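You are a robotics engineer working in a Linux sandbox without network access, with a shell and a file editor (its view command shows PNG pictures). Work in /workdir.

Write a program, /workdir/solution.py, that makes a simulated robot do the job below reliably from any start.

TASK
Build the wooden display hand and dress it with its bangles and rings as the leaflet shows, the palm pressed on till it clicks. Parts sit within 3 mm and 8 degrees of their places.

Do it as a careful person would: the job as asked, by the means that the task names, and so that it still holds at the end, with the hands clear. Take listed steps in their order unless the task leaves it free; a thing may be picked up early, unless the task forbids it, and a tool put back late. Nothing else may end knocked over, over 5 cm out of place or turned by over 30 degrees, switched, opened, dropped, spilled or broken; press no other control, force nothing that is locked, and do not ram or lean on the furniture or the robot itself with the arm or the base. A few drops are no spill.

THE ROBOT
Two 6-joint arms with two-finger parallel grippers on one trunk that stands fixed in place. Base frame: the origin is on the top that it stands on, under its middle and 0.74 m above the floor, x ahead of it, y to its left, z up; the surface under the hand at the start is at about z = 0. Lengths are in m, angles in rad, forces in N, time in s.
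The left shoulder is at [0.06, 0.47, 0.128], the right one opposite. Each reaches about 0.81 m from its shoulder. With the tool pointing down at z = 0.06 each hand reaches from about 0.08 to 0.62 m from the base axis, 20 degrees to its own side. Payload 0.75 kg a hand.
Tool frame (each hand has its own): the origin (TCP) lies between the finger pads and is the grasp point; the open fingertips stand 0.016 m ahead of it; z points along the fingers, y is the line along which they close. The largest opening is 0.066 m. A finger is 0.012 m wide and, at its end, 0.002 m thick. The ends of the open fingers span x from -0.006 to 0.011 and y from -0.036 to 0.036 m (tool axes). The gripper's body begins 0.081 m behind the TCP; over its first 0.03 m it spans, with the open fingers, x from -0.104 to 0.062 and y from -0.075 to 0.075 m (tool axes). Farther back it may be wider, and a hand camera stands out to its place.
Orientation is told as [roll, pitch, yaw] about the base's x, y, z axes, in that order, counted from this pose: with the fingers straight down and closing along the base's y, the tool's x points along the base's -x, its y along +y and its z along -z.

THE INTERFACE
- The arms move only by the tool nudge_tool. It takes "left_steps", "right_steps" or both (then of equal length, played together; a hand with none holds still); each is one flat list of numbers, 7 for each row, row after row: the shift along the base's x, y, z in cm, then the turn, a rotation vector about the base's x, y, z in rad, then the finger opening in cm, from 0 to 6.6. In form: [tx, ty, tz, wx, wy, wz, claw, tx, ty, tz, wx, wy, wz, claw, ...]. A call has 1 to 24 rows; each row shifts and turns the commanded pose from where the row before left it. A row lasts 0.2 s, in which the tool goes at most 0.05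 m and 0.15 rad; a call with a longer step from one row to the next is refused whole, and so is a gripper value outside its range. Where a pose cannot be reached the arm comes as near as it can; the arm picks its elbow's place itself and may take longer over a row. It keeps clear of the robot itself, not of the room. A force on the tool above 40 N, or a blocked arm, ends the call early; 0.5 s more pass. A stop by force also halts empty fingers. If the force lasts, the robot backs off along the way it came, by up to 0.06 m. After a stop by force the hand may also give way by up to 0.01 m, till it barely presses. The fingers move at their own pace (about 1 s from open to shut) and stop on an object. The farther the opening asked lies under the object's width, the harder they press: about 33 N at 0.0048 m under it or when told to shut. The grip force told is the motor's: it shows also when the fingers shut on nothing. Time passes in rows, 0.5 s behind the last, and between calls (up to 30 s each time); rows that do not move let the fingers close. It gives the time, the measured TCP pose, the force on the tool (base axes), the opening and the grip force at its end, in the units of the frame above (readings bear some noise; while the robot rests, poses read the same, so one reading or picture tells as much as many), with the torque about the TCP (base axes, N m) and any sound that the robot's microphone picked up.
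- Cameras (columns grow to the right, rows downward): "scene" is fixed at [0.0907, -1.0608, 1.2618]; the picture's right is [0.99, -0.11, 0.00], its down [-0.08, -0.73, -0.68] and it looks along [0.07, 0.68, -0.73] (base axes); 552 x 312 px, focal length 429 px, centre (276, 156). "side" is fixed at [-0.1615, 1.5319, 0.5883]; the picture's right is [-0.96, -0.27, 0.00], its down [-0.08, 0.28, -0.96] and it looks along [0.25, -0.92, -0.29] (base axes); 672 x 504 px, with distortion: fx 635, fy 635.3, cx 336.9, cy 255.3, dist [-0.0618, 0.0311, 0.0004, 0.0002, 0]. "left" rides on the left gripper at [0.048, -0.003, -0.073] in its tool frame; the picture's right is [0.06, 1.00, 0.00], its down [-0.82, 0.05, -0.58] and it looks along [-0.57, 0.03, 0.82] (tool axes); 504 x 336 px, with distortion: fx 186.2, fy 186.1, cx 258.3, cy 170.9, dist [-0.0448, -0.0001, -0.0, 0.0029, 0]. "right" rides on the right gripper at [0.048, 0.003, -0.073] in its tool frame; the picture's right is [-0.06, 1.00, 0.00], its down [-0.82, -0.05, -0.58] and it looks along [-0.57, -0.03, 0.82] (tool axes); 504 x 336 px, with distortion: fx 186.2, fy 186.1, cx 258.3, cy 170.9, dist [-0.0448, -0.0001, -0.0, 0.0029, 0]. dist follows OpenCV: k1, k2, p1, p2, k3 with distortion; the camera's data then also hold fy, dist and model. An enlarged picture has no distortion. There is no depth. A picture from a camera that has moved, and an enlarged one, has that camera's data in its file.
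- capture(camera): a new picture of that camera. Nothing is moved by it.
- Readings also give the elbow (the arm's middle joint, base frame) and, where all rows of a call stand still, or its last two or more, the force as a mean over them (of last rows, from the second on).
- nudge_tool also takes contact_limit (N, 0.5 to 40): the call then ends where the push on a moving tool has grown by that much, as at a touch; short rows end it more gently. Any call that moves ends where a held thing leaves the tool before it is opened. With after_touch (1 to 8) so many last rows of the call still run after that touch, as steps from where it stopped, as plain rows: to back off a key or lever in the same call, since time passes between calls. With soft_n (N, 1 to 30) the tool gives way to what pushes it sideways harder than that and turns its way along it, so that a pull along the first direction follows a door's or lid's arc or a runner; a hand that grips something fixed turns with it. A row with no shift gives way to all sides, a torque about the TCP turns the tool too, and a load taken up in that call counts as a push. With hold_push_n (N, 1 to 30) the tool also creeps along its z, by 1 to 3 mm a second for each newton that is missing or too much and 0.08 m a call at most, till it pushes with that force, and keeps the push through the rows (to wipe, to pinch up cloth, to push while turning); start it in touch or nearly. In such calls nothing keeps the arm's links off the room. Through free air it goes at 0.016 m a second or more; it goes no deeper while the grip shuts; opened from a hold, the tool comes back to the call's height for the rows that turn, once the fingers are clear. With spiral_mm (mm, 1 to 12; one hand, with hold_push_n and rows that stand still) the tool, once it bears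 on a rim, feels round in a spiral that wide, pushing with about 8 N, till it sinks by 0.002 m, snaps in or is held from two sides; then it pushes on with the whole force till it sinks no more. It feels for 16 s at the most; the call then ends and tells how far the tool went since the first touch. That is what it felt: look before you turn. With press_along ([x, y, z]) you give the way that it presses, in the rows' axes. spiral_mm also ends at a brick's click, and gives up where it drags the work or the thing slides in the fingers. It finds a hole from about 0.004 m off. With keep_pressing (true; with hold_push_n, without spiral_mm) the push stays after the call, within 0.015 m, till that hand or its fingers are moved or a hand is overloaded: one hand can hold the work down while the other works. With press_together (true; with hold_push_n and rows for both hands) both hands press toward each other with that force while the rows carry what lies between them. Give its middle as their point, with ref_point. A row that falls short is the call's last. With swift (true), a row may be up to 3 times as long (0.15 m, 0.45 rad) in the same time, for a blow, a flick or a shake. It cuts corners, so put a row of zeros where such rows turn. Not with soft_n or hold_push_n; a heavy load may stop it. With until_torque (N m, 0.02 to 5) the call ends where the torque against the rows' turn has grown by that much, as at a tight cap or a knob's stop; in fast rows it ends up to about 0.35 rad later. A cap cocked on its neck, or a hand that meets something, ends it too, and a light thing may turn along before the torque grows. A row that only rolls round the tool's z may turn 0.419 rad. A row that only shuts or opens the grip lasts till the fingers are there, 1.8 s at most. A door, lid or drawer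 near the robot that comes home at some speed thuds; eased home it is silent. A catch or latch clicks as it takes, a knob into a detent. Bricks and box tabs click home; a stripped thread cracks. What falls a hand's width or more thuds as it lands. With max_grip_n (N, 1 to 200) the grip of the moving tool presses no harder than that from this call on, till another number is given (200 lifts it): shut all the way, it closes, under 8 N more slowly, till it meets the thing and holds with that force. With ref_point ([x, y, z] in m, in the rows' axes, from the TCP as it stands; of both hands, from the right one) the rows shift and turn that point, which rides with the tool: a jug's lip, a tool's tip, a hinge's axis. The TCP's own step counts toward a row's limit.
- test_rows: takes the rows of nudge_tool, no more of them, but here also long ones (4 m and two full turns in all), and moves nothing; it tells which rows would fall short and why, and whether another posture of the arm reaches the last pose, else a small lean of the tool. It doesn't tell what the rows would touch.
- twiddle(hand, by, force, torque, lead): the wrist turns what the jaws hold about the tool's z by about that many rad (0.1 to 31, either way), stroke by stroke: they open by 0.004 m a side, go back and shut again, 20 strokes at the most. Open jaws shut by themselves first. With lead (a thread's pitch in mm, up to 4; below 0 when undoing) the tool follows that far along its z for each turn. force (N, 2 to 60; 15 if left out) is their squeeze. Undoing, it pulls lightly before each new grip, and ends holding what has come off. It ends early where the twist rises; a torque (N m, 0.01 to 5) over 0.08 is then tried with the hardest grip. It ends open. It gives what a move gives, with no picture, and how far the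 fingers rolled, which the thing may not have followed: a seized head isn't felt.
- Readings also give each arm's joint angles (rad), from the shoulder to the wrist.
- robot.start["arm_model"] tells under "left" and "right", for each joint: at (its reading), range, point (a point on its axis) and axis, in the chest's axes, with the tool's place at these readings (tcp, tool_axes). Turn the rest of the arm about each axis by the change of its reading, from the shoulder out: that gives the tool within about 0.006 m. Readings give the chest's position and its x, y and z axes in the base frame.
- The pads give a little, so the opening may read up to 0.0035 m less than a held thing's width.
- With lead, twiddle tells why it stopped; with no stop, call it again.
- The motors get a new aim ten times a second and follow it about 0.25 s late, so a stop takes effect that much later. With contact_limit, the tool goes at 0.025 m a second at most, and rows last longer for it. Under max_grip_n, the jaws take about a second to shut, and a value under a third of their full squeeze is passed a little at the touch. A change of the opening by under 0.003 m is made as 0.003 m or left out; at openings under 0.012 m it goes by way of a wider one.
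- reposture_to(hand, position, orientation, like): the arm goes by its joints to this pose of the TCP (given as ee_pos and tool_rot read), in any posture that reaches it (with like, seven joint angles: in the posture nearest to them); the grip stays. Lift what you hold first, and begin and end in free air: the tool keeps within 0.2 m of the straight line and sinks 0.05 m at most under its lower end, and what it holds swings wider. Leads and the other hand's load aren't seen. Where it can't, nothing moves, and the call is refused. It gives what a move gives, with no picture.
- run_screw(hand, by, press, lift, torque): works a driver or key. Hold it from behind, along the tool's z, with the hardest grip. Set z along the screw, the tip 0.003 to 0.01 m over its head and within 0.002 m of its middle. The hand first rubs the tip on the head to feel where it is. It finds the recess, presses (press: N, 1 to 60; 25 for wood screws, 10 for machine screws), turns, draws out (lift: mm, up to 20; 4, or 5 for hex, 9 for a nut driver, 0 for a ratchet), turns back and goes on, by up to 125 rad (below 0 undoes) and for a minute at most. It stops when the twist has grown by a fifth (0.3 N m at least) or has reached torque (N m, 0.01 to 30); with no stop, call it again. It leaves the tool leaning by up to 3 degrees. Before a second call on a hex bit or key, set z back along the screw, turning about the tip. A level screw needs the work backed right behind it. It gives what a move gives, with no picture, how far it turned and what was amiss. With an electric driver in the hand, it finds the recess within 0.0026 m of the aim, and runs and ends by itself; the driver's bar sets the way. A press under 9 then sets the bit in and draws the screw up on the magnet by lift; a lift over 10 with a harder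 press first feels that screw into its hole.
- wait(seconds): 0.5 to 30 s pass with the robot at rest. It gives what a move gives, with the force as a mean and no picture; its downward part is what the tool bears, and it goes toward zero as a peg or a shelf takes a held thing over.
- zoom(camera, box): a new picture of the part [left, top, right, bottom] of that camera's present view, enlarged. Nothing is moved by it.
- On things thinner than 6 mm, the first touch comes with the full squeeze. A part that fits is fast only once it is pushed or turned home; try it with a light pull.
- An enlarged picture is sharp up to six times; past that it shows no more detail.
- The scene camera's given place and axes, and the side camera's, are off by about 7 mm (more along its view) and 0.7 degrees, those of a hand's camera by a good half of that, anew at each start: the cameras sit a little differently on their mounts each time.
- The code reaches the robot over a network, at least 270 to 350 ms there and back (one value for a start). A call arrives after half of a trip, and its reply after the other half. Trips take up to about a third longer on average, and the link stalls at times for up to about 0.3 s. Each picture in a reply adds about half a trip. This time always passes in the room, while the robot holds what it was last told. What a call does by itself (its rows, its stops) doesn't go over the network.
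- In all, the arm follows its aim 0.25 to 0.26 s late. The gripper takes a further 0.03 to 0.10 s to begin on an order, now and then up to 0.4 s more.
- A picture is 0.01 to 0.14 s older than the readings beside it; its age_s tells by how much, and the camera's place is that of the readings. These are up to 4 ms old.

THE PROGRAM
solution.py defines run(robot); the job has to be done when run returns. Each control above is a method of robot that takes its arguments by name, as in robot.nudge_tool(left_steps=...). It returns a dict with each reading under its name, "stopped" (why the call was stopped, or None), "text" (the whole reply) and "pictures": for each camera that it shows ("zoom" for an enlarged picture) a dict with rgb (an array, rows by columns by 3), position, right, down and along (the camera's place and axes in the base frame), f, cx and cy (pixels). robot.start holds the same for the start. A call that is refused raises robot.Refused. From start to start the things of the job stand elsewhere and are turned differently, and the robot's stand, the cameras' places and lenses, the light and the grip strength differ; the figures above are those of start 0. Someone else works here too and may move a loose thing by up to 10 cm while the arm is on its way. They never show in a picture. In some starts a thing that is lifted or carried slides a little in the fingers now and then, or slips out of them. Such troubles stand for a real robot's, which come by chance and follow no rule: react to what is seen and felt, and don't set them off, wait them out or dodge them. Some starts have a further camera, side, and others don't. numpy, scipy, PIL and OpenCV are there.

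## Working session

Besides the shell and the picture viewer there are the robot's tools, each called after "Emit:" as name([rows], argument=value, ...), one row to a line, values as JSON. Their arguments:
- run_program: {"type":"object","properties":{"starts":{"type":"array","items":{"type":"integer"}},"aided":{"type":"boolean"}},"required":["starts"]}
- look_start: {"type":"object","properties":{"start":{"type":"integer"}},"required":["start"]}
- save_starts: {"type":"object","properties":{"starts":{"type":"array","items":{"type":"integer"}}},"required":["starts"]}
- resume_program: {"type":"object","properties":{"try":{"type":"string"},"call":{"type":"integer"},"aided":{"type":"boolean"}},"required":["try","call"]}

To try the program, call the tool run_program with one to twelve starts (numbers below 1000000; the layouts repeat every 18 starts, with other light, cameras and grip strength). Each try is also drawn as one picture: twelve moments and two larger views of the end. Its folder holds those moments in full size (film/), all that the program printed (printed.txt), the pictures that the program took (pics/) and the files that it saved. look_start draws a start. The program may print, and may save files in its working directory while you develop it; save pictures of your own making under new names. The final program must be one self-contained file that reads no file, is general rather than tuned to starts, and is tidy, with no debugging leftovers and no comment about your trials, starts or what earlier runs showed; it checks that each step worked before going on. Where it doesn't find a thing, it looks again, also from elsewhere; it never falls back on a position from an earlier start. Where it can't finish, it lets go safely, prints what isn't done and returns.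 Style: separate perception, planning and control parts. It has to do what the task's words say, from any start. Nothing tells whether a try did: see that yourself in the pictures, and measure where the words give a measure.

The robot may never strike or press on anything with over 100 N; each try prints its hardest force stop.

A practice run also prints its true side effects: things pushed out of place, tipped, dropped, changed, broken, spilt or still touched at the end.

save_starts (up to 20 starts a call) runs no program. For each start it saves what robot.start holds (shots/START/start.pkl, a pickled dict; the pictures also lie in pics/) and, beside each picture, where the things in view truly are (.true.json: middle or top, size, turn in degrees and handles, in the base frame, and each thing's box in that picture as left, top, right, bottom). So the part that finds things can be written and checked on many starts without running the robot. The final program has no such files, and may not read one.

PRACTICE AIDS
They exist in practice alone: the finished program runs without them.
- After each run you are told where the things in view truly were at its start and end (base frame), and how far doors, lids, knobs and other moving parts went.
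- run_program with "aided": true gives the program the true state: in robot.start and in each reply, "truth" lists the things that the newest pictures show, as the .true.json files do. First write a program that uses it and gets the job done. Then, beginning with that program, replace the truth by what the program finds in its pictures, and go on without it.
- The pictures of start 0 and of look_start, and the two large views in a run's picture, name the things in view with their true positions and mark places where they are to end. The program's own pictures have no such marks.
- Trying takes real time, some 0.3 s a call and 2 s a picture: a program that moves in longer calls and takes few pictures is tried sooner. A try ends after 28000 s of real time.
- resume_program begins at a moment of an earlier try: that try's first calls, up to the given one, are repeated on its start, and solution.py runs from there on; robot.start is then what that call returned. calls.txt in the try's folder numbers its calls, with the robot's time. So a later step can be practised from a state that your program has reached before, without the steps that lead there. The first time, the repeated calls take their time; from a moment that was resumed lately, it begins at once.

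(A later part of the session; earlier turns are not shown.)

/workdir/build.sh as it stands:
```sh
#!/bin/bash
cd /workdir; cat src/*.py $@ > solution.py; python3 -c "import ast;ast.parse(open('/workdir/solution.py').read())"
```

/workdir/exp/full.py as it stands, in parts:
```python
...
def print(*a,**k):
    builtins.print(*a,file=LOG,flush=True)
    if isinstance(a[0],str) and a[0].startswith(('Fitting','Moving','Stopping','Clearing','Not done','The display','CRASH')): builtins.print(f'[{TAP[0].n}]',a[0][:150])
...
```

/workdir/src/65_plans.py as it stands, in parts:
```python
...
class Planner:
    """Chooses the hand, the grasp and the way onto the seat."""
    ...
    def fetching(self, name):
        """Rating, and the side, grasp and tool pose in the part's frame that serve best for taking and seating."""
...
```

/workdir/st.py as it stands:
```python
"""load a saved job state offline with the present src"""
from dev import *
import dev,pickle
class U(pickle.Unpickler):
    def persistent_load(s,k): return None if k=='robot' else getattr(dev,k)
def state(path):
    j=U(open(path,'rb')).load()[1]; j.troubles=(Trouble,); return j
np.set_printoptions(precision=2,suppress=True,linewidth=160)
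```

```bash
cd /workdir && cat src/10_geometry.py src/35_kit.py src/60_room.py src/65_plans.py
```

```text
"""Builds the wooden display hand and dresses it with its bangles and rings, in the leaflet's order.

Perception lays the parts' known shapes on the pictures of the two hand cameras and keeps one belief about the
parts' poses and the arms' errors. Planning picks the hand, the grasp, the path and the view. Control carries
each part to its seat with one hand while the other hand's camera watches, and checks it there.
"""

from copy import copy
from itertools import chain, product

import cv2
import numpy as np
from scipy.optimize import linear_sum_assignment
from scipy.spatial import ConvexHull
from scipy.spatial.distance import cdist
from scipy.spatial.transform import Rotation

# ======================================================================================
# Geometry
# ======================================================================================

MM = 1e-3
DEG = np.pi / 180
UP = np.array([0.0, 0.0, 1.0])


def unit(v):
    v = np.asarray(v, float)
    return v / np.maximum(np.linalg.norm(v, axis=-1, keepdims=True), 1e-12)


def norm(v):
    return np.linalg.norm(v, axis=-1)


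def heading(v):
    return np.arctan2(v[1], v[0])


def angle_between(a, b):
    return np.arccos(np.clip(unit(a) @ unit(b), -1, 1))


def rot(vector):
    """Rotation matrix of a rotation vector."""
    return cv2.Rodrigues(np.asarray(vector, float))[0]


def rotvec(matrix):
    return Rotation.from_matrix(matrix[:3, :3]).as_rotvec()


def rx(a):
    return rot([a, 0, 0])


def ry(a):
    return rot([0, a, 0])


def rz(a):
    return rot([0, 0, a])


def pose(position=(0, 0, 0), rotation=None):
    T = np.eye(4)
    T[:3, 3] = position
    if rotation is not None:
        T[:3, :3] = rotation
    return T


def inverse(T):
    return pose(-T[:3, :3].T @ T[:3, 3], T[:3, :3].T)


def apply(T, points):
    return np.asarray(points, float) @ T[:3, :3].T + T[:3, 3]


def shifted(T, shift):
    return pose(T[:3, 3] + shift, T[:3, :3])


def levelled(T):
    """The nearest pose that stands upright on the table."""
    return pose(T[:3, 3] * (1, 1, 0), rz(heading(T[:3, 0])))


def twist_pose(twist):
    """Pose of a six-vector: shift, then rotation vector."""
    return pose(twist[:3], rot(twist[3:]))


def pose_twist(T):
    return np.r_[T[:3, 3], rotvec(T)]


def step_between(A, B):
    """Shift and turn, in base axes, that lead from pose A to pose B."""
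    return np.r_[B[:3, 3] - A[:3, 3], rotvec(B[:3, :3] @ A[:3, :3].T)]


def stepped(T, step):
    return pose(T[:3, 3] + step[:3], rot(step[3:]) @ T[:3, :3])


def tool_axes(azimuth, tilt, roll=0.0):
    """Tool that points toward azimuth, raised by tilt from straight down."""
    return rz(azimuth) @ ry(np.pi - tilt) @ rz(roll)


# ======================================================================================
# The things on the table
# ======================================================================================


class Solid:
    """A block with rounded upright edges, or its wall alone, for telling what the arms would touch."""

    def __init__(self, half_x, half_y, low, high, corner=0.0, wall=None, at=np.eye(4)):
        self.local = pose(apply(at, (0, 0, (low + high) / 2)) * MM, at[:3, :3])
        self.sizes = np.array([half_x - corner, half_y - corner, (high - low) / 2, corner, wall or 1e4]) * MM


def drum(radius, low, high, wall=None, at=np.eye(4)):
    return Solid(radius, radius, low, high, radius, wall, at)


class Part:
    """Girth (mm) is the radius of the largest circle inside its outline as it lies on the table."""

    def __init__(self, shape, material, girth, solids):
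        self.shape, self.material, self.girth, self.solids = shape, material, girth * MM, solids
        hull = shape.corners[ConvexHull(shape.corners).vertices]
        self.skin = hull[np.unique((hull / 0.009).round(), axis=0, return_index=True)[1]]


SCENERY = ("leaflet", "case")
BANGLES = ("red bangle", "white bangle", "green bangle")
FINGERS = ("index", "middle", "third", "little")
RINGS = (("gold ring", "index", 0), ("silver ring", "third", 0), ("blue ring", "third", 1))
KIT = {"foot": Part(FOOT, "iron", 62, [drum(66, 0, FOOT_TOP), Solid(6, 2.5, 0, ROD_TOP)]),
       "wrist": Part(WRIST, "wood", 28, [drum(28.5, 0, 58), drum(23, 0, WRIST_TOP)]),
       "palm": Part(PALM, "wood", 38, [Solid(33, 18, 0, 26, 18), Solid(46, 14, 26, 72, 14),
                                       Solid(20, 13, 20, 48, 13, at=pose((-45, 0, 0))),
                                       *[drum(11.5, -20, 0, at=T) for T in SOCKETS.values()]]),
       "board": Part(BOARD, "wood", 46, [Solid(110, 52.5, 0, 5), Solid(110, 19, 0, 22, at=pose((0, 33.5, 0))),
                                         *[drum(10.5, -18, 0, at=pose(p)) for p in BOARD_POSTS]]),
       "leaflet": Part(LEAFLET, "card", 140, [Solid(210, 3, 0, 297, at=LEAFLET_FACE), Solid(210, 97, 0, 4),
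                                               Solid(130, 45, 0, 190, at=pose((0, 50, 0)))]),
       "case": Part(CASE, "card", 55, [Solid(84, 60, 0, 70)]),
       **{name: Part(BANGLE, "resin", 34, [drum(34.5, 0, BANGLE_TOP, 4.3)]) for name in BANGLES},
       **{name: Part(RING, "metal", 11, [drum(11.3, 0, RING_TOP)]) for name, _, _ in RINGS},
       **{name: Part(DIGIT_SHAPES[name], "wood", size[0], [drum(size[0], 0, size[1]), drum(4, -PEG, 0)])
          for name, size in DIGITS.items()}}


# ======================================================================================
# Planning: free space, paths and viewpoints
# ======================================================================================

OPEN = 0.066
BODY_BALLS = np.array([*[(x, y, -88, 17) for x in (-9, 7) for y in range(-63, 64, 21)],
                       (30, 0, -89, 12), (47, 0, -85, 16), (-12, 0, -120, 34), (-8, 0, -155, 34), (-58, 0, -122, 22),
                       *[(x, y, z, 22) for x, z in ((-80, -121), (-99, -112)) for y in (-10, 10)]]) * MM
MAST_BALLS = np.vstack([np.linspace((0, 0, 0.06, 0.032), (-0.17, 0, 0.55, 0.032), 18), (-0.12, 0, 0.63, 0.08)])
JAW_BACKS = (0.7, 5, 10, 16, 24, 34, 46, 60, 76)
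NIMBLE = np.r_[np.repeat(np.interp(JAW_BACKS, (10, 76), (4, 1.5)), 8), np.ones(len(BODY_BALLS))]


def hand_balls(opening):
    """Balls (x, y, z, radius) that fill the jaws and the gripper's body, in the tool's frame."""
    balls = []
    for back in JAW_BACKS:
        low, high, inner, thick = jaw_section(min(back, 65))
        for x in np.linspace(low + thick / 4, high - thick / 4, 4):
            balls += [(x, side * (opening / MM / 2 + inner + thick / 2), JAW_TIP - back, thick / 2) for side in (1, -1)]
    return np.vstack([np.array(balls) * MM, BODY_BALLS])


def moved_balls(T, balls):
    return np.c_[apply(T, balls[:, :3]), balls[:, 3]]


def arm_balls(points):
    """Balls along the upper arm, then along the forearm."""
    return np.vstack([np.c_[np.linspace(points[1], points[2], 8), np.full(8, 0.048)],
                      np.c_[np.linspace(points[2], points[3], 9)[1:], np.full(8, 0.036)]])


def ball_gaps(a, b):
    return (cdist(a[:, :3], b[:, :3]) - b[:, 3]).min(1, initial=1.0) - a[:, 3]


def other_side(side):
    return "left" if side == "right" else "right"


class Room:
    """What one arm has to keep clear of, as believed now."""

    def __init__(self, belief, side, opening=None, ignore=(), alone=False, reserved=()):
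        self.kin = belief.arms[side].kin
        self.hand = hand_balls(belief.arms[side].opening if opening is None else opening)
        self.load = np.zeros((0, 4))
        placed = [(np.eye(4), solid) for solid in self.furniture(belief)]
        for name in belief.things():
            if name in ignore:
                continue
            if belief.root(name) == side:
                skin = apply(belief.between(side, name), KIT[name].skin)
                self.load = np.vstack([self.load, np.c_[skin, np.zeros(len(skin))]])
            else:
                T = levelled(belief.pose(name)) if name in SCENERY else belief.pose(name)
                placed += [(T, solid) for solid in KIT[name].solids]
        views = np.array([inverse(T @ solid.local) for T, solid in placed])
        self.turns, self.shifts = views[:, :3, :3].reshape(-1, 3).T, views[:, :3, 3]
        self.sizes = np.array([solid.sizes for _, solid in placed])
        lowest = (apply(belief.pose(side), np.vstack([self.hand, self.load])[:, :3]))[:, 2].min()
        self.floor = np.clip(lowest - 0.03, 0, ROD_TOP * MM) if belief.lacks_parts() else 0
        mate, self.mate = belief.arms[other_side(side)], np.zeros((0, 4))
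        for joints in [] if alone else [belief.true_joints(mate.side), *reserved]:
            T, points, _ = mate.kin.chain(joints)
            self.mate = np.vstack([self.mate, moved_balls(T, hand_balls(mate.opening))[::3], arm_balls(points)])
        self.mate[:, 3] += np.minimum(0.6 * self.mate[:, 3], 0.012)
        self.balls = np.vstack([MAST_BALLS, self.mate])

    @staticmethod
    def furniture(belief):
        """The robot's own stands and the screen behind the table; until found, wherever the leaflet may be."""
        solids = [drum(48, 0, 75)]
        for arm in belief.arms.values():
            x, y, _ = arm.kin.shoulder / MM
            solids += [drum(110, 0, 22, at=pose((x, y, 0))), drum(72, 0, 95, at=pose((x, y, 0))),
                       Solid(75, 60, 0, 70, at=pose((x - 130, y, 0)))]
        if "leaflet" in belief:
            back = max(belief.pose("leaflet")[0, 3] / MM + 105, 660)
            return solids + [Solid(50, 900, 0, 480, at=pose((back + 50, 0, 0)))]
        return solids + [Solid(50, 900, 0, 480, at=pose((710, 0, 0))), Solid(100, 450, 0, 270, at=pose((610, 250, 0)))]

    def distances(self, points):
        p = np.abs((points @ self.turns).reshape(len(points), -1, 3) + self.shifts) - self.sizes[:, :3]
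        flat = np.hypot(*np.maximum(p[..., :2], 0).T).T + np.minimum(p[..., :2].max(2), 0) - self.sizes[:, 3]
        flat = np.maximum(flat, -flat - self.sizes[:, 4])
        return (np.hypot(np.maximum(flat, 0), np.maximum(p[..., 2], 0))
                + np.minimum(np.maximum(flat, p[..., 2]), 0)).min(1)

    def gaps(self, balls, floor=0.0):
        solids = np.minimum(self.distances(balls[:, :3]), balls[:, 2] - floor) - balls[:, 3]
        return np.minimum(solids, ball_gaps(balls, self.balls))

    def clearance(self, joints, working=False):
        """Least distance of the arm, its hand and its load from anything. At work the jaws need less room."""
        T, points, _ = self.kin.chain(joints)
        hand, links = moved_balls(T, self.hand if working else np.vstack([self.hand, self.load])), arm_balls(points)
        gaps = self.gaps(np.vstack([hand, links[4:]]), self.floor)
        if working:
            gaps[:len(hand)] = (gaps[:len(hand)] + 1.5 * MM) * NIMBLE
        out = (points[3] - points[0]) @ rz(joints[0])[:, 0]
        return min(gaps.min(), ball_gaps(hand, links[:-3]).min() + 0.005, out - 0.05)

    def apart(self, joints):
        """Least distance from the other arm."""
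        T, points, _ = self.kin.chain(joints)
        return ball_gaps(np.vstack([moved_balls(T, self.hand), arm_balls(points)]), self.mate).min()

    def passes(self, a, b, room):
        n = int(np.abs((b - a) * (0.6, 0.6, 0.45, 0.2, 0.25, 0.12)).sum() / 0.02) + 2
        order = sorted(range(1, n), key=lambda i: -(i & -i))
        return all(self.clearance(a + (b - a) * i / n) >= room for i in order)

    def path(self, start, goal):
        """Joint waypoints from start to goal, or None."""
        room = min(0.028, self.clearance(start) - 0.002, self.clearance(goal) - 0.002)
        if self.passes(start, goal, room):
            return [start, goal]
        chance = np.random.default_rng(0)
        trees = [[[start]], [[goal]]]
        for attempt in range(400):
            own, far = trees[attempt % 2], trees[1 - attempt % 2]
            if attempt < 8:
                branch = own[0]
                via = self.kin.solve(shifted(self.kin.forward(branch[-1]), UP * 0.05 * (1 + attempt // 2)))
            else:
                branch = own[chance.integers(len(own))]
                via = branch[-1] + (far[0][0] - branch[-1]) * chance.uniform(0, 0.7, 6) + chance.normal(0, 0.25, 6)
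            via = np.clip(via, self.kin.low, self.kin.high)
            if self.clearance(via) < 0.03 or not self.passes(branch[-1], via, room if len(branch) == 1 else 0.025):
                continue
            own.append(branch + [via])
            for end in sorted(far, key=lambda b: np.abs(b[-1] - via).max() + len(b))[:3]:
                if self.passes(via, end[-1], room if len(end) == 1 else 0.025):
                    route = own[-1] + end[::-1]
                    return route[::-1] if attempt % 2 else route
        return None

    def sees(self, eye, target, short=0.035):
        """Whether the line of sight is free until shortly before the target."""
        line = np.linspace(eye, target + unit(eye - target) * short, 24)
        return self.gaps(np.c_[line, np.full(24, 0.003)]).min() > 0

    def viewpoint(self, start, mount, target, cost, distances=(0.17, 0.22, 0.28, 0.36), short=0.035, aside=17 * DEG):
        """Joints from which the hand's camera sees a target; cost rates the direction toward the camera."""
        options = []
        base = heading(target - self.kin.shoulder)
        for azimuth in base + np.arange(-180, 180, 15) * DEG:
            for slant in np.arange(5, 86, 10) * DEG:
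                sight = tool_axes(azimuth, slant)
                rating = cost(-sight[:, 2])
                if not np.isfinite(rating):
                    continue
                for roll in (0, np.pi / 2, -np.pi / 2, 0.9 * np.pi, -0.9 * np.pi):
                    R = sight @ rz(roll) @ ry(aside)
                    for distance in distances:
                        eye = target - sight[:, 2] * distance
                        joints = self.kin.solve(pose(eye - R @ mount[:3, 3], R))
                        if self.kin.margin(joints) > 0.08:
                            options.append((rating + 4 * distance + 0.2 * np.abs(joints - start).max(), joints, eye))
        for _, joints, eye in sorted(options, key=lambda option: option[0]):
            if self.clearance(joints) > 0.03 and self.apart(joints) > 0.042 and self.sees(eye, target, short):
                return joints
        return None


# ======================================================================================
# Planning: grasps, seats and the place of the foot
# ======================================================================================

STAND_OFF = pose((0, 0, -0.055))
TURNS = [pose((0, 0, 0), rz(a)) for a in np.arange(0, 360, 15) * DEG]
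PLACES = np.array([(x, y, 0) for x in np.arange(0.16, 0.45, 0.04) for y in np.arange(-0.44, 0.45, 0.04)])


def in_metres(T):
    return pose(T[:3, 3] * MM, T[:3, :3])


class Grasp:
    """The tool's pose in a part's frame, with the opening before (mm), the part's width (mm) and the squeeze (N)."""

    def __init__(self, point, axes, beyond, opening, width, squeeze, merit, back=STAND_OFF):
        self.pose = pose(np.array(point) * MM, axes) @ pose(UP * beyond * MM - TIP)
        self.opening, self.width, self.squeeze, self.merit = opening * MM, width * MM, squeeze, merit
        self.back = back


def grasps(name):
    """The ways to hold a part; a round part may be turned freely in each."""
    def tilted(tilts, best):
        return [(tool_axes(0, t * DEG), abs(np.sin(t * DEG)), -abs(t - best) / 60) for t in tilts]

    if name == "foot":
        return [Grasp((0, 0, z), rz(a) @ axes, 11, 30, 5, 200, 2 * merit - z / 100, pose(-UP * (150 - z) * MM))
                for z in (48, 108) for a in (0, np.pi) for axes, _, merit in tilted((12, 25, 40), 25)]
    if name == "wrist":
        return [Grasp((0, 0, 42), axes, 6 * lean, 66, 56.5, 200, merit)
                for axes, lean, merit in tilted((-15, 0, 15, 30, 45, 60, 70), 20)]
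    if name == "palm":
        neck, socket = apply(SOCKETS["thumb"], (-1, 0, -4)), SOCKETS["thumb"][:3, :3]
        return [Grasp(neck, socket @ rz(face * lean * DEG) @ rx(face * (90 + tilt) * DEG) @ rz(face * roll * DEG),
                      6.6, 29, 23.6, 200, -roll / 600 - abs(lean - 19) / 15 - abs(tilt - 10) / 30)
                for face, lean, tilt, roll in product((1, -1), (13, 19, 25), (0, 10, 20), (90, -90))]
    if name in BANGLES:
        return [Grasp((0, y, 5.5 + 3 * lean), axes, 0, 22, 4.8, 200, merit)
                for y in (32.1, -32.1) for axes, lean, merit in tilted((-15, 0, 15, 30, 45), 10)]
    if name in DIGITS:
        radius, length, _ = DIGITS[name]
        return [Grasp((0, 0, 0.55 * length), axes, 4.5, 2 * radius + 14, 1.92 * radius, 200, merit)
                for axes, _, merit in tilted((0, 15, 30, 45, 60, 75, 90, 110, 130), 30)]
    return [Grasp((0, 0, 1.8 + 4 * lean), axes, 0, 33, 22.6, 18, merit)
            for axes, lean, merit in tilted((0, 10, 20, 30, 40, 50, 60), 20)]


class Seat:
    """A part's place on its bearer. Heights above it, in mm: where the two first meet, and where to let go."""

    def __init__(self, bearer, place, entry, release=0.0, nose=0.0, stand=None):
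        self.bearer, self.stand, self.pose = bearer, stand or bearer, in_metres(place)
        self.entry, self.release, self.nose = entry * MM, release * MM, UP * nose * MM

    def lifted(self, height):
        return self.pose @ pose(UP * height)


SEATS = {"wrist": Seat("foot", pose(UP * FOOT_TOP), ROD_TOP - FOOT_TOP),
         **{name: Seat("wrist", pose(UP * BANGLE_TOP * i), WRIST_TOP - BANGLE_TOP * i, 58 - BANGLE_TOP * i)
            for i, name in enumerate(BANGLES)},
         "palm": Seat("foot", pose(UP * (FOOT_TOP + WRIST_TOP)), ROD_TOP - FOOT_TOP - WRIST_TOP, stand="wrist"),
         **{name: Seat("palm", SOCKETS[name], PEG, nose=-PEG) for name in DIGITS},
         **{name: Seat(finger, pose(UP * RING_TOP * i), DIGITS[finger][1] - RING_TOP * i, 6)
            for name, finger, i in RINGS}}
PRESS_POINTS = {"palm": np.array([-5, 0, 92]) * MM, **{name: UP * size[1] * MM for name, size in DIGITS.items()}}
HOVER = 0.03


def seat_offset(belief, name):
    """Where a part's leading end is in the frame of its seat, and by how much the part leans there."""
    seat = SEATS[name]
    T = inverse(seat.pose) @ belief.between(seat.bearer, name)
    return apply(T, seat.nose) - seat.nose, angle_between(T[:3, 2], UP)


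def turns(name):
    return TURNS[:1] if name in ("palm", "foot") else TURNS


def ease(kin, poses, spare):
    """How well the joints follow a run of tool poses; minus infinity if they cannot."""
    joints = np.array([kin.solve(T) for T in poses])
    margin = min(kin.margin(q) for q in joints)
    if margin < spare or np.abs(np.diff(joints, axis=0)).max(initial=0) > 1:
        return -np.inf
    return 1.5 * np.sqrt(min(margin, 0.45) / 0.45) - np.abs(joints[0]) @ (0, 0, 0, 0.15, 0, 0.06)


def best_of(room, options, spare=0.04):
    """Of (merit, tool poses, choice), the rating and the choice that the arm manages best."""
    rated = [(merit + ease(room.kin, poses, spare), poses, choice) for merit, poses, choice in options]
    best = (-np.inf, None)
    for rating, poses, choice in sorted(rated, key=lambda option: -option[0]):
        if rating <= best[0]:
            break
        clear = min(room.clearance(room.kin.solve(T), True) for T in poses)
        rating -= 1.5 * max(1 - clear / 0.025, 0)
        if clear > min(0.006, spare) and rating > best[0]:
            best = (rating, choice)
    return best


class Planner:
    """Chooses the hand, the grasp and the way onto the seat."""

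    def __init__(self, belief):
        self.belief = belief
        self.failed = []

    def seat_poses(self, name, hold, bearer=None):
        """Tool poses over the seat, at the release and drawn back, for a tool pose in the part's frame."""
        seat = SEATS[name]
        bearer = self.belief.pose(seat.bearer) if bearer is None else bearer
        over, down = (bearer @ seat.lifted(height) @ hold for height in (seat.entry + HOVER, seat.release))
        return [over, down, down @ STAND_OFF]

    def seating(self, side, name, hold, width, spare):
        """Rating and turn of a held part on its seat."""
        room = Room(self.belief, side, width + 0.004, [name, "wrist"] if name in BANGLES else [name], True)
        return best_of(room, [(0, self.seat_poses(name, turn @ hold), turn) for turn in turns(name)], spare)

    def picking(self, side, name, grasp, spare):
        """Rating and tool pose, in the part's frame, for taking it from where it is."""
        options, part = [], self.belief.pose(name)
        for turn in turns(name):
            T = part @ turn @ grasp.pose
            misses = sum(norm(step_between(T, other) * (20, 20, 20, 1, 1, 1)) < 0.3 for other in self.failed)
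            if T[2, 2] < 0:
                poses = [T @ STAND_OFF, T, shifted(T, UP * 0.05)]
                options.append((grasp.merit - 0.3 * misses, poses, turn @ grasp.pose))
        return best_of(Room(self.belief, side, grasp.opening, [name], True), options, spare)

    def fetching(self, name):
        """Rating, and the side, grasp and tool pose in the part's frame that serve best for taking and seating."""
        best, choice = -np.inf, None
        for spare in (0.1, 0.03, 0.0):
            for side in self.belief.arms:
                for grasp in sorted(grasps(name), key=lambda grasp: -grasp.merit):
                    rating, hold = self.picking(side, name, grasp, spare) if grasp.merit + 3 > best else (-np.inf, None)
                    if rating + 1.5 > best:
                        rating += self.seating(side, name, grasp.pose, grasp.width, spare)[0]
                        if rating > best:
                            best, choice = rating, (side, grasp, hold)
            if choice:
                break
        return best, choice

    def taking(self, name):
        """The side, grasp and tool pose in the part's frame that serve best for taking alone."""
        options = [(*self.picking(side, name, grasp, 0.0), side, grasp)
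                   for side in self.belief.arms for grasp in grasps(name)]
        _, hold, side, grasp = max(options, key=lambda option: option[0])
        return None if hold is None else (side, grasp, hold)

    def release(self, side, name):
        """The widest opening, up to 3 cm more, at which the jaws keep clear of all that is around the held part."""
        joints = self.belief.true_joints(side)
        openings = np.minimum(self.belief.arms[side].opening + np.arange(8, 33, 4) * MM, OPEN)
        clear = [Room(self.belief, side, opening, [name]).clearance(joints, True) for opening in openings]
        return openings[np.minimum.accumulate(clear) >= min(clear[0] - 1e-4, 0.022)][-1]

    def pressing(self, name, point):
        """Side and tool pose, in the part's frame, that set the shut fingertips on a point of it."""
        choices = []
        for side in self.belief.arms:
            options = []
            for tilt in (0, 12, 24, 36):
                for turn in TURNS:
                    hold = pose(point, turn[:3, :3] @ tool_axes(0, tilt * DEG)) @ pose(-TIP)
                    poses = [self.belief.pose(name) @ shifted(hold, UP * h) for h in (0.04, 0.004)]
                    options.append((-tilt / 60, poses, (side, hold)))
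            choices.append(best_of(Room(self.belief, side, 0.0, [name], True), options))
        return max(choices, key=lambda choice: choice[0])[1]

    def laying(self, side, name):
        """A tool pose that lays the held part on a free spot of the table, if it can be so that it is easy to fit."""
        room, hold = Room(self.belief, side, None, [name], True), self.belief.between(name, side)
        spots = PLACES[room.distances(PLACES) > KIT[name].shape.radius + 0.04]
        spots = spots[np.argsort(np.abs(norm(spots - room.kin.shoulder) - 0.4) + 0.3 * np.abs(spots[:, 1]))[:40:5]]
        rests, options = list(resting_poses(name)), []
        for some in rests[::-1] if name in DIGITS else [rests[0] + rests[1]] if name == "palm" else rests:
            for place in [] if options else [centred(name, rest, spot) for spot in spots for rest in some[::2]]:
                poses = [T for T in (place @ turn @ hold for turn in turns(name)) if T[2, 2] < -0.2]
                rating, best = best_of(room, [(0, [shifted(T, UP * 0.05), T, T @ STAND_OFF], T) for T in poses])
                if best is not None:
                    options.append((rating, best, place))
        options.sort(key=lambda option: -option[0])
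        rated = [(rating + 2 * max(Planner(self.belief.supposing(name, place)).fetching(name)[0], -3), T)
                 for rating, T, place in options[:36:2]]
        return max(rated, key=lambda pair: pair[0], default=(0, None))[1]


class FootPlanner:
    """Chooses where the foot should stand for the arms to reach all seats, and the strokes that slide it there."""

    def __init__(self, belief):
        self.belief = belief

    @staticmethod
    def way(start, goal, n=8):
        step = step_between(start, goal)
        return [stepped(start, step * share) for share in np.linspace(0, 1, n + 1)]

    def holds(self, name):
        """Arm, tool pose in the part's frame and rating of the best few ways to take a part."""
        planner = Planner(self.belief)
        holds = [(arm.kin, grasp.pose, planner.picking(side, name, grasp, 0.1)[0])
                 for side, arm in self.belief.arms.items() for grasp in grasps(name)]
        return sorted(holds, key=lambda hold: -hold[2])

    def rehearse(self, foot):
        """Rating of the hardest steps if the foot stands like this."""
        belief, ratings = self.belief.supposing("foot", foot), []
        for name, seat in SEATS.items():
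            if belief.parents[name] != seat.bearer and name in ("wrist", "palm", "thumb", "gold ring", "blue ring"):
                ratings.append(max(Planner(belief).fetching(name)[0], -3))
            belief.locals[name], belief.parents[name] = seat.pose, seat.bearer
        return min(ratings) / 2 + np.mean(ratings) - 8 * max(0.21 - foot[0, 3], 0)

    def place(self):
        """Rating and pose of the place where the foot serves best, of those that it can be slid to."""
        start, planner = levelled(self.belief.pose("foot")), Planner(self.belief)
        room = Room(self.belief, "left", None, ["foot", *self.belief.resting_on("foot")], True)
        palm_holds = [hold for hold in self.holds("palm")[:14:2] if np.isfinite(hold[2])]
        options = []
        for spot in [start[:3, 3], *PLACES[np.abs(PLACES[:, 1]) < 0.16]]:
            gaps = room.distances(np.linspace(start[:3, 3], spot, 20) + UP * 0.004) - 0.066
            if gaps.min() < min(gaps[0], 0.026) - 0.002:
                continue
            reach = 5 * max(spot[0] - 0.28, 0) + 6 * max(0.21 - spot[0], 0) + 5 * max(abs(spot[1] - 0.03) - 0.04, 0)
            for turn in TURNS:
                goal = pose(spot, turn[:3, :3] @ start[:3, :3])
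                effort = step_between(start, goal)
                effort = 1.5 * norm(effort[:3]) + 0.08 * norm(effort[3:]) + 0.3
                palm = max([rating + ease(kin, planner.seat_poses("palm", hold, goal), 0.1)
                            for kin, hold, rating in palm_holds], default=-np.inf)
                options.append((palm - reach - effort - 10 * max(0.04 - gaps[-1], 0), effort, goal))
        tried = [(self.rehearse(start), start)]
        for _, effort, goal in sorted(options, key=lambda option: -option[0]):
            if len(tried) < 8 and all(norm(step_between(goal, T) * (8, 8, 0, 0, 0, 1)) > 0.45 for _, T in tried[1:]):
                tried.append((self.rehearse(goal) - effort, goal))
        return max(tried, key=lambda pair: pair[0])

    def stroke(self, goal):
        """Side, grasp and the foot's poses for the stroke that gets it farthest toward its place."""
        way = self.way(levelled(self.belief.pose("foot")), goal)
        choices = []
        for side in self.belief.arms:
            options = []
            for grasp in grasps("foot"):
                for n in range(2, len(way) + 1):
                    poses = [T @ grasp.pose for T in way[:n]]
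                    options.append((grasp.merit + 0.3 * n, [poses[0] @ grasp.back, *poses, poses[-1] @ grasp.back],
                                    (side, grasp, way[0], way[n - 1])))
            choices.append(best_of(Room(self.belief, side, 0.03, ["foot"], True), options, 0.08))
        return max(choices, key=lambda choice: choice[0])[1]
```

```bash
cd /workdir && cat src/80_work.py src/90_job.py
```

```text
# ======================================================================================
# Control: the steps of the work
# ======================================================================================

PAYLOAD = 7.0
SWAY = 0.012


class Work:
    """Takes parts and seats them, one hand working and the other one watching."""

    def __init__(self, scout):
        self.scout, self.hands, self.eyes = scout, scout.hands, scout.eyes
        self.arms, self.belief = scout.arms, scout.belief
        self.planner, self.origins = Planner(self.belief), {}

    def grasp(self, side, name, grasp, hold):
        belief, arm = self.belief, self.arms[side]

        def at(back):
            return belief.pose(name) @ hold @ pose(-UP * back)

        def look(margin, drift):
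            belief.loosen([*belief.bearers(name), name][0], spread((drift, drift, 0.1), (0, 0, drift / 3)))
            if not self.eyes.look(side, name, margin):
                raise Trouble(f"the {name} is not where it was")

        arm.claw = max(grasp.opening, 0.045)
        self.planner.failed.append(at(0))
        self.hands.reach(side, [at(0) @ grasp.back, at(0)])
        self.scout.glance(side)
        look(0.02, 3)
        arm.claw = grasp.opening
        self.hands.line(side, at(0) @ grasp.back @ pose(UP * 0.031))
        look(0.012, 0.5)
        axis = belief.pose(side)[:3, 2]
        self.hands.settle(side, at(0) @ grasp.back @ pose(UP * 0.039), TIP, axis, 0.8 * MM, 3 * MM)
        self.hands.line(side, at(0), 0.004, free=False)
        self.hands.settle(side, at(0), TIP, axis, MM, 1.5 * MM if name == "palm" else MM, 4)
        arm.grip(0, max_grip_n=grasp.squeeze)
        if not -0.004 < arm.opening - grasp.width < 0.002:
            arm.grip(grasp.opening)
            raise Trouble(f"the jaws did not close on the {name}")
        self.planner.failed.pop()

    def let_go(self, side, name, back=STAND_OFF):
        self.arms[side].grip(self.planner.release(side, name))
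        self.hands.line(side, self.belief.pose(side) @ back, 0.008)

    def slide(self, side, grasp, start, goal):
        """Walk the foot by its rod. It is too heavy to lift, and it turns only while it slides to and fro."""
        belief, arm = self.belief, self.arms[side]
        self.hands.park(other_side(side))
        self.grasp(side, "foot", grasp, grasp.pose)
        hold, step = inverse(start) @ belief.pose(side), step_between(start, goal)
        paces, done, force = int(max(norm(step[:3]) / 0.02, norm(step[3:]) / 0.2)) + 1, 0, 4.0
        try:
            for beat in range(2 * paces + 2):
                keeping_up = arm.opening < grasp.width + 0.002
                done += keeping_up
                sway = pose((0, SWAY * (-1) ** beat * (done <= paces), 0))
                force = self.hands.drag(side, stepped(start, step * min(done / paces, 1)) @ sway @ hold, PAYLOAD, force)
                if done > paces or arm.opening < grasp.width - 0.001:
                    break
        finally:
            arm.bear(np.zeros(3))
            belief.put("foot", None, levelled(belief.pose(side) @ inverse(hold)), spread((6, 6, 0.3), (0.2, 0.2, 5)))
            arm.friction.doubt_aim(spread(2, 0.5))
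            self.let_go(side, "foot", grasp.back)

    def take(self, side, name, grasp, hold):
        self.grasp(side, name, grasp, hold)
        self.origins[name] = self.belief.parents[name], self.belief.locals[name]
        self.belief.hang(name, side, spread(1.2, 2.5), TIP)
        if self.entered(name):
            return
        self.hands.shift(side, UP * 0.024, 0.004, rest=0, free=False)
        self.hands.shift(side, UP * 0.035)
        self.feel(side, name)
        self.eyes.look(side, name)

    def feel(self, side, name):
        if not self.arms[side].holds():
            raise Trouble(f"the {name} has slipped out of the jaws")

    def lay_down(self, side, name):
        """Lay a held part on a free spot of the table."""
        if self.entered(name):
            rise = SEATS[name].entry + HOVER - self.height(name)
            self.hands.shift(side, self.seat_axis(name) * rise, 0.004, free=False)
        goal = self.planner.laying(side, name)
        if goal is None:
            raise Trouble(f"there is no room to lay the {name} down")
        self.hands.reach(side, [shifted(goal, UP * 0.05), goal])
        self.hands.line(side, goal, 0.004, free=False)
        self.belief.hang(name, None, spread((4, 4, 2), 4))
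        self.let_go(side, name)

    def seat_axis(self, name):
        return (self.belief.pose(SEATS[name].bearer) @ SEATS[name].pose)[:3, 2]

    def height(self, name):
        return seat_offset(self.belief, name)[0][2]

    def aside(self, name):
        return norm(seat_offset(self.belief, name)[0][:2])

    def entered(self, name):
        play = 0.01 if name in BANGLES else 0.005
        return -0.005 < self.height(name) < SEATS[name].entry - 0.0025 and self.aside(name) < play

    def sight(self, side, name):
        """Look at a held part and its bearer with both cameras; if need be, allow for a slip of either."""
        belief, seat = self.belief, SEATS[name]
        self.feel(side, name)
        belief.loosen(name, spread(0.5, 0.7), TIP)
        for slip in (2, 5, 0):
            mouth = apply(belief.pose(seat.bearer) @ seat.lifted(seat.entry), seat.nose)
            points = np.vstack([apply(belief.pose(name), KIT[name].skin), mouth, mouth - UP * 0.02])
            pictures = [self.eyes.picture(camera, points, 0.015) for camera in (other_side(side), side)]
            part = stand = False
            for picture in pictures:
                stand |= self.eyes.follow_stand(picture, seat.stand)
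                part |= self.eyes.confirm(picture, name)
            self.eyes.accept(name, self.eyes.fit(pictures[0], name), 0.7)
            if part and (stand or self.entered(name)):
                return
            if part:
                belief.loosen("foot", spread((slip, slip, 0.2), (0.1, 0.1, slip)))
            else:
                belief.loosen(name, spread(slip, 1.5 * slip), TIP)
        raise Trouble(f"the {seat.bearer if part else name} could not be made out")

    def fit(self, side, name):
        """Carry a held part to its bearer, thread it on, lower it and let go."""
        belief, seat, hands = self.belief, SEATS[name], self.hands
        if self.entered(name):
            turn = pose((0, 0, 0), rz(heading((inverse(seat.pose) @ belief.between(seat.bearer, name))[:3, 0])))
        else:
            _, turn = self.planner.seating(side, name, belief.between(name, side), self.arms[side].opening, 0.0)
        if turn is None:
            raise Trouble(f"the {name} cannot be seated as it is held")

        def at(height):
            return belief.pose(seat.bearer) @ seat.lifted(height) @ turn @ belief.between(name, side)

        mouth = belief.pose(seat.bearer) @ seat.lifted(seat.entry) @ pose(seat.nose)
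        poses = [at(seat.entry + HOVER), at(seat.release), at(seat.release) @ STAND_OFF]
        if not self.entered(name):
            hands.reach(side, poses)
        self.scout.watch(side, mouth[:3, 3], mouth[:3, 2], poses)
        belief.loosen(name, spread(1.5, 2), TIP)
        self.sight(side, name)
        self.thread(side, name, at, mouth[:3, :3])
        self.lower(side, name, at)
        belief.hang(name, seat.bearer, spread(1.5, 2))
        self.let_go(side, name)

    def thread(self, side, name, at, axes):
        """Dip the part's leading end onto its bearer until the cameras show that it has gone on."""
        seat, hands = SEATS[name], self.hands
        for attempt in range(7):
            if self.entered(name):
                return
            hands.line(side, at(seat.entry + 0.007), 0.003 if attempt else 0.006, free=not attempt)
            self.sight(side, name)
            nose = apply(self.belief.between(side, name), seat.nose)
            hands.dip(side, at(seat.entry), nose, axes[:, 2], 0.004, 0.0055)
            self.sight(side, name)
            if not self.entered(name) and self.aside(name) < 0.0023:
                hands.wiggle(side, axes)
                self.sight(side, name)
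        if not self.entered(name):
            raise Trouble(f"the {name} did not go on")

    def lower(self, side, name, at):
        release, stalls = SEATS[name].release, 0
        while (height := self.height(name)) > release + 0.001 and stalls < 2:
            goal = at(height - 0.025 if height > release + 0.03 else release - 0.002)
            self.hands.line(side, goal, 0.0035, free=False)
            self.sight(side, name)
            stalls += self.height(name) > height - 0.0015

    def press(self, name, point, force):
        """Push on a point of a part with the shut fingertips, until it clicks or with this force."""
        belief = self.belief
        if (choice := self.planner.pressing(name, point)) is None:
            raise Trouble(f"no hand can press on the {name}")
        side, hold = choice
        arm, axis = self.arms[side], belief.pose(name)[:3, 2]

        def at(height):
            return belief.pose(name) @ shifted(hold, UP * height)

        arm.claw = 0.04
        self.hands.reach(side, [at(0.04), at(0)])
        self.eyes.look(side, name)
        arm.grip(0, max_grip_n=200)
        self.hands.line(side, at(0.006), 0.006)
        self.hands.settle(side, at(0.005), TIP, axis, MM, 2.5 * MM)
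        start, clicks = arm.aim, arm.clicks
        for depth in np.arange(0.012, 0.012 + force / 700, 0.005):
            stopped = arm.send([shifted(start, -axis * d) for d in (depth - 0.0025, depth)])
            if arm.clicks > clicks or stopped or arm.force @ axis > force + 4:
                break
        arm.send([stepped(arm.aim, step_between(arm.aim, start) * share) for share in np.linspace(0.2, 1, 5)])
        self.hands.line(side, at(0.045), 0.008)
        arm.claw = OPEN


# ======================================================================================
# Control: the job
# ======================================================================================

COVERED = ("wrist", *BANGLES, "silver ring")


class Job:
    """The leaflet's steps in their order, each one checked and, if need be, done again."""

    def __init__(self, robot):
        self.arms = {}
        for side in ("left", "right"):
            self.arms[side] = Arm(robot, side, self.arms)
        self.troubles = (Trouble, robot.Refused)
        self.belief = Belief(self.arms)
        self.hands, self.eyes = Hands(self.arms, self.belief), Eyes(robot, self.arms, self.belief)
        self.scout = Scout(self.hands, self.eyes)
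        self.work = Work(self.scout)
        self.done, self.pushes, self.clicked = [], dict.fromkeys(SEATS, 0), False
        for side in self.arms:
            self.eyes.find_jaws(Picture(robot.start["pictures"][side], side + " camera"), side)

    def run(self):
        for side in self.arms:
            self.hands.shift(side, UP * 0.05, 0.03)
            self.hands.park(side)
        self.scout.survey()
        self.stand_foot()
        for name in SEATS:
            self.mount(name)
        self.review()
        if not self.clicked:
            print("The palm sits down on the wrist after several presses, but its click was not heard.")

    def stand_foot(self):
        """Slide and turn the foot to where the arms reach all of the seats."""
        planner, plan = FootPlanner(self.belief), None
        self.scout.make_sure_of("foot")
        for _ in range(6):
            rating, goal = plan = plan or planner.place()
            if planner.rehearse(levelled(self.belief.pose("foot"))) >= rating or not (stroke := planner.stroke(goal)):
                return
            try:
                self.work.slide(*stroke)
            except self.troubles as trouble:
                print(f"Moving the foot: {trouble}.")
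                plan = None
            self.hands.withdraw(stroke[0])
            self.scout.settle_doubts()
            self.scout.make_sure_of("foot")

    def home(self, name):
        """Whether a part is down on its seat. Each push that it has had makes up for a little doubt."""
        (_, _, height), lean = seat_offset(self.belief, name)
        pushes = self.pushes[name]
        if self.belief.parents[name] != SEATS[name].bearer:
            return False
        if name == "palm":
            return height < 5 * MM and (self.clicked or pushes > 3)
        return height < ((0.8 if name in DIGITS else 1.6) + 0.7 * pushes) * MM and lean < (5 + 2 * pushes) * DEG

    def mount(self, name):
        unsure, tries_held = False, 0
        for _ in range(12):
            try:
                if unsure:
                    self.recover(name)
                if self.home(name):
                    break
                tries_held = tries_held + 1 if self.belief.root(name) else 0
                if tries_held == 2:
                    self.work.lay_down(self.belief.root(name), name)
                else:
                    unsure = not self.advance(name)
            except self.troubles as trouble:
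                print(f"Fitting the {name}: {trouble}.")
                unsure = True
        else:
            raise Trouble(f"the {name} could not be fitted")
        self.done.append(name)

    def advance(self, name):
        """Do what a part needs next. Returns whether it is then seen on its bearer."""
        belief, work, watchers = self.belief, self.work, []
        clicks = sum(arm.clicks for arm in self.arms.values())
        try:
            if belief.parents[name] == SEATS[name].bearer and name in PRESS_POINTS:
                work.press(name, PRESS_POINTS[name], 33 if name == "palm" else 12)
            else:
                side = belief.root(name) or self.fetch(name)
                work.fit(side, name)
                watchers.append(other_side(side))
        finally:
            self.clicked |= name == "palm" and sum(arm.clicks for arm in self.arms.values()) > clicks
        seen = self.scout.on_bearer(name, watchers)
        self.pushes[name] += seen
        return seen

    def fetch(self, name):
        """Take a part so that it can be seated, and return the side. If need be, it is first laid elsewhere."""
        work, planner = self.work, self.work.planner
        if name == "palm" and not planner.fetching(name)[1]:
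            self.stand_foot()
        for _ in range(3):
            direct = planner.fetching(name)[1]
            if not (choice := direct or planner.taking(name)):
                break
            side, grasp, hold = choice
            work.take(side, name, grasp, hold)
            if direct:
                return side
            work.lay_down(side, name)
            self.recover(name)
        raise Trouble(f"no hand can take the {name} and seat it")

    def recover(self, name):
        """Bring the hands clear and find out where a part has got to."""
        belief, scout = self.belief, self.scout
        dropped = side = belief.root(name)
        if side:
            self.arms[side].grip(0)
            if self.arms[side].holds():
                if not self.work.entered(name):
                    self.hands.shift(side, UP * 0.03, 0.005, free=False)
                belief.loosen(name, spread(2, 3), TIP)
                return
            belief.hang(name, None, spread(0, 0))
            self.arms[side].grip(0.03)
        for side in self.arms:
            self.hands.withdraw(side)
        scout.settle_doubts()
        last = belief.middle(name)
        if self.work.aside(name) < 0.03 and scout.on_bearer(name):
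            return
        if dropped:
            belief.put(name, *self.work.origins[name], spread(1, 1))
        for stand in belief.bearers(name)[:1]:
            scout.make_sure_of(stand)
        if not scout.still_there(name):
            scout.find_fallen(name, last)

    def review(self):
        """Look the finished hand over, and fit again what has come out of place. Covered parts cannot have."""
        for side in self.arms:
            self.hands.park(side)
        doubtful, across = [name for name in self.done if name not in COVERED], self.belief.pose("palm")[:3, 0]
        for side in self.scout.views(self.belief.middle("palm"),
                                     lambda way: 4 * abs(way[2] - 0.35) + 2 * abs(way @ across), 3, 0.09):
            doubtful = [name for name in doubtful
                        if not (self.scout.finder.on_bearer(side, name, SEATS[name]) and self.home(name))]
            if not doubtful:
                return
        for name in doubtful:
            if not (self.scout.on_bearer(name) and self.home(name)):
                self.done.remove(name)
                self.recover(name)
                self.mount(name)

    def leave(self):
        """Lay down what is still held and bring the hands clear."""
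        for side in sorted(self.arms, key=lambda side: not self.belief.resting_on(side)):
            try:
                for name in self.belief.resting_on(side):
                    self.work.lay_down(side, name)
                self.hands.withdraw(side)
                self.hands.park(side)
            except self.troubles as trouble:
                print(f"Clearing the {side} hand: {trouble}.")


def run(robot):
    job = Job(robot)
    try:
        job.run()
    except job.troubles as trouble:
        print(f"Stopping: {trouble}.")
    job.leave()
    left = [name for name in SEATS if name not in job.done]
    print("Not done: " + ", ".join(left) + "." if left else "The display hand is built and dressed.")
```

```bash
cd /workdir && cat > t29.py <<'E'
from st import *
import glob
f=sorted(glob.glob('runs/032_start5004/state*.pkl'),key=lambda f:int(f.split('state')[1][:-4]))[-1]
j=state(f); B=j.belief
p=Planner(B).fetching('palm')
print(p if p is None else {k:v for k,v in vars(p).items() if k in('side','merit','cost')} if hasattr(p,'__dict__') else p[:1])
E
python3 t29.py 2>&1 | tail
```

```text
(np.float64(-0.08192568472126849),)
```

```bash
cd /workdir && ./build.sh && rm -rf bak/src033 && cp -r src bak/src033 && cp solution.py bak/solution033.py && wc -l solution.py && grep -nE "open\(|pickle|import os|truth|dev" solution.py | head
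```

```text
2397 solution.py
584:        """Support is the share of the silhouette that lies on edges; surprise is in standard deviations.
674:    """Standard deviations of a twist, from mm and degrees (one value, or one for each axis)."""
705:    def grow(self, name, deviations):
707:        self.spans[name] = span = slice(n, n + len(deviations))
708:        self.cov = np.pad(self.cov, (0, len(deviations)))
709:        self.cov[span, span] = np.diag(deviations ** 2)
731:    def put(self, name, parent, local, deviations, pivot=None):
732:        """Believe a pose afresh. The deviations are along the parent's axes."""
738:        self.loosen(name, deviations, pivot)
740:    def loosen(self, name, deviations, pivot=None):
```

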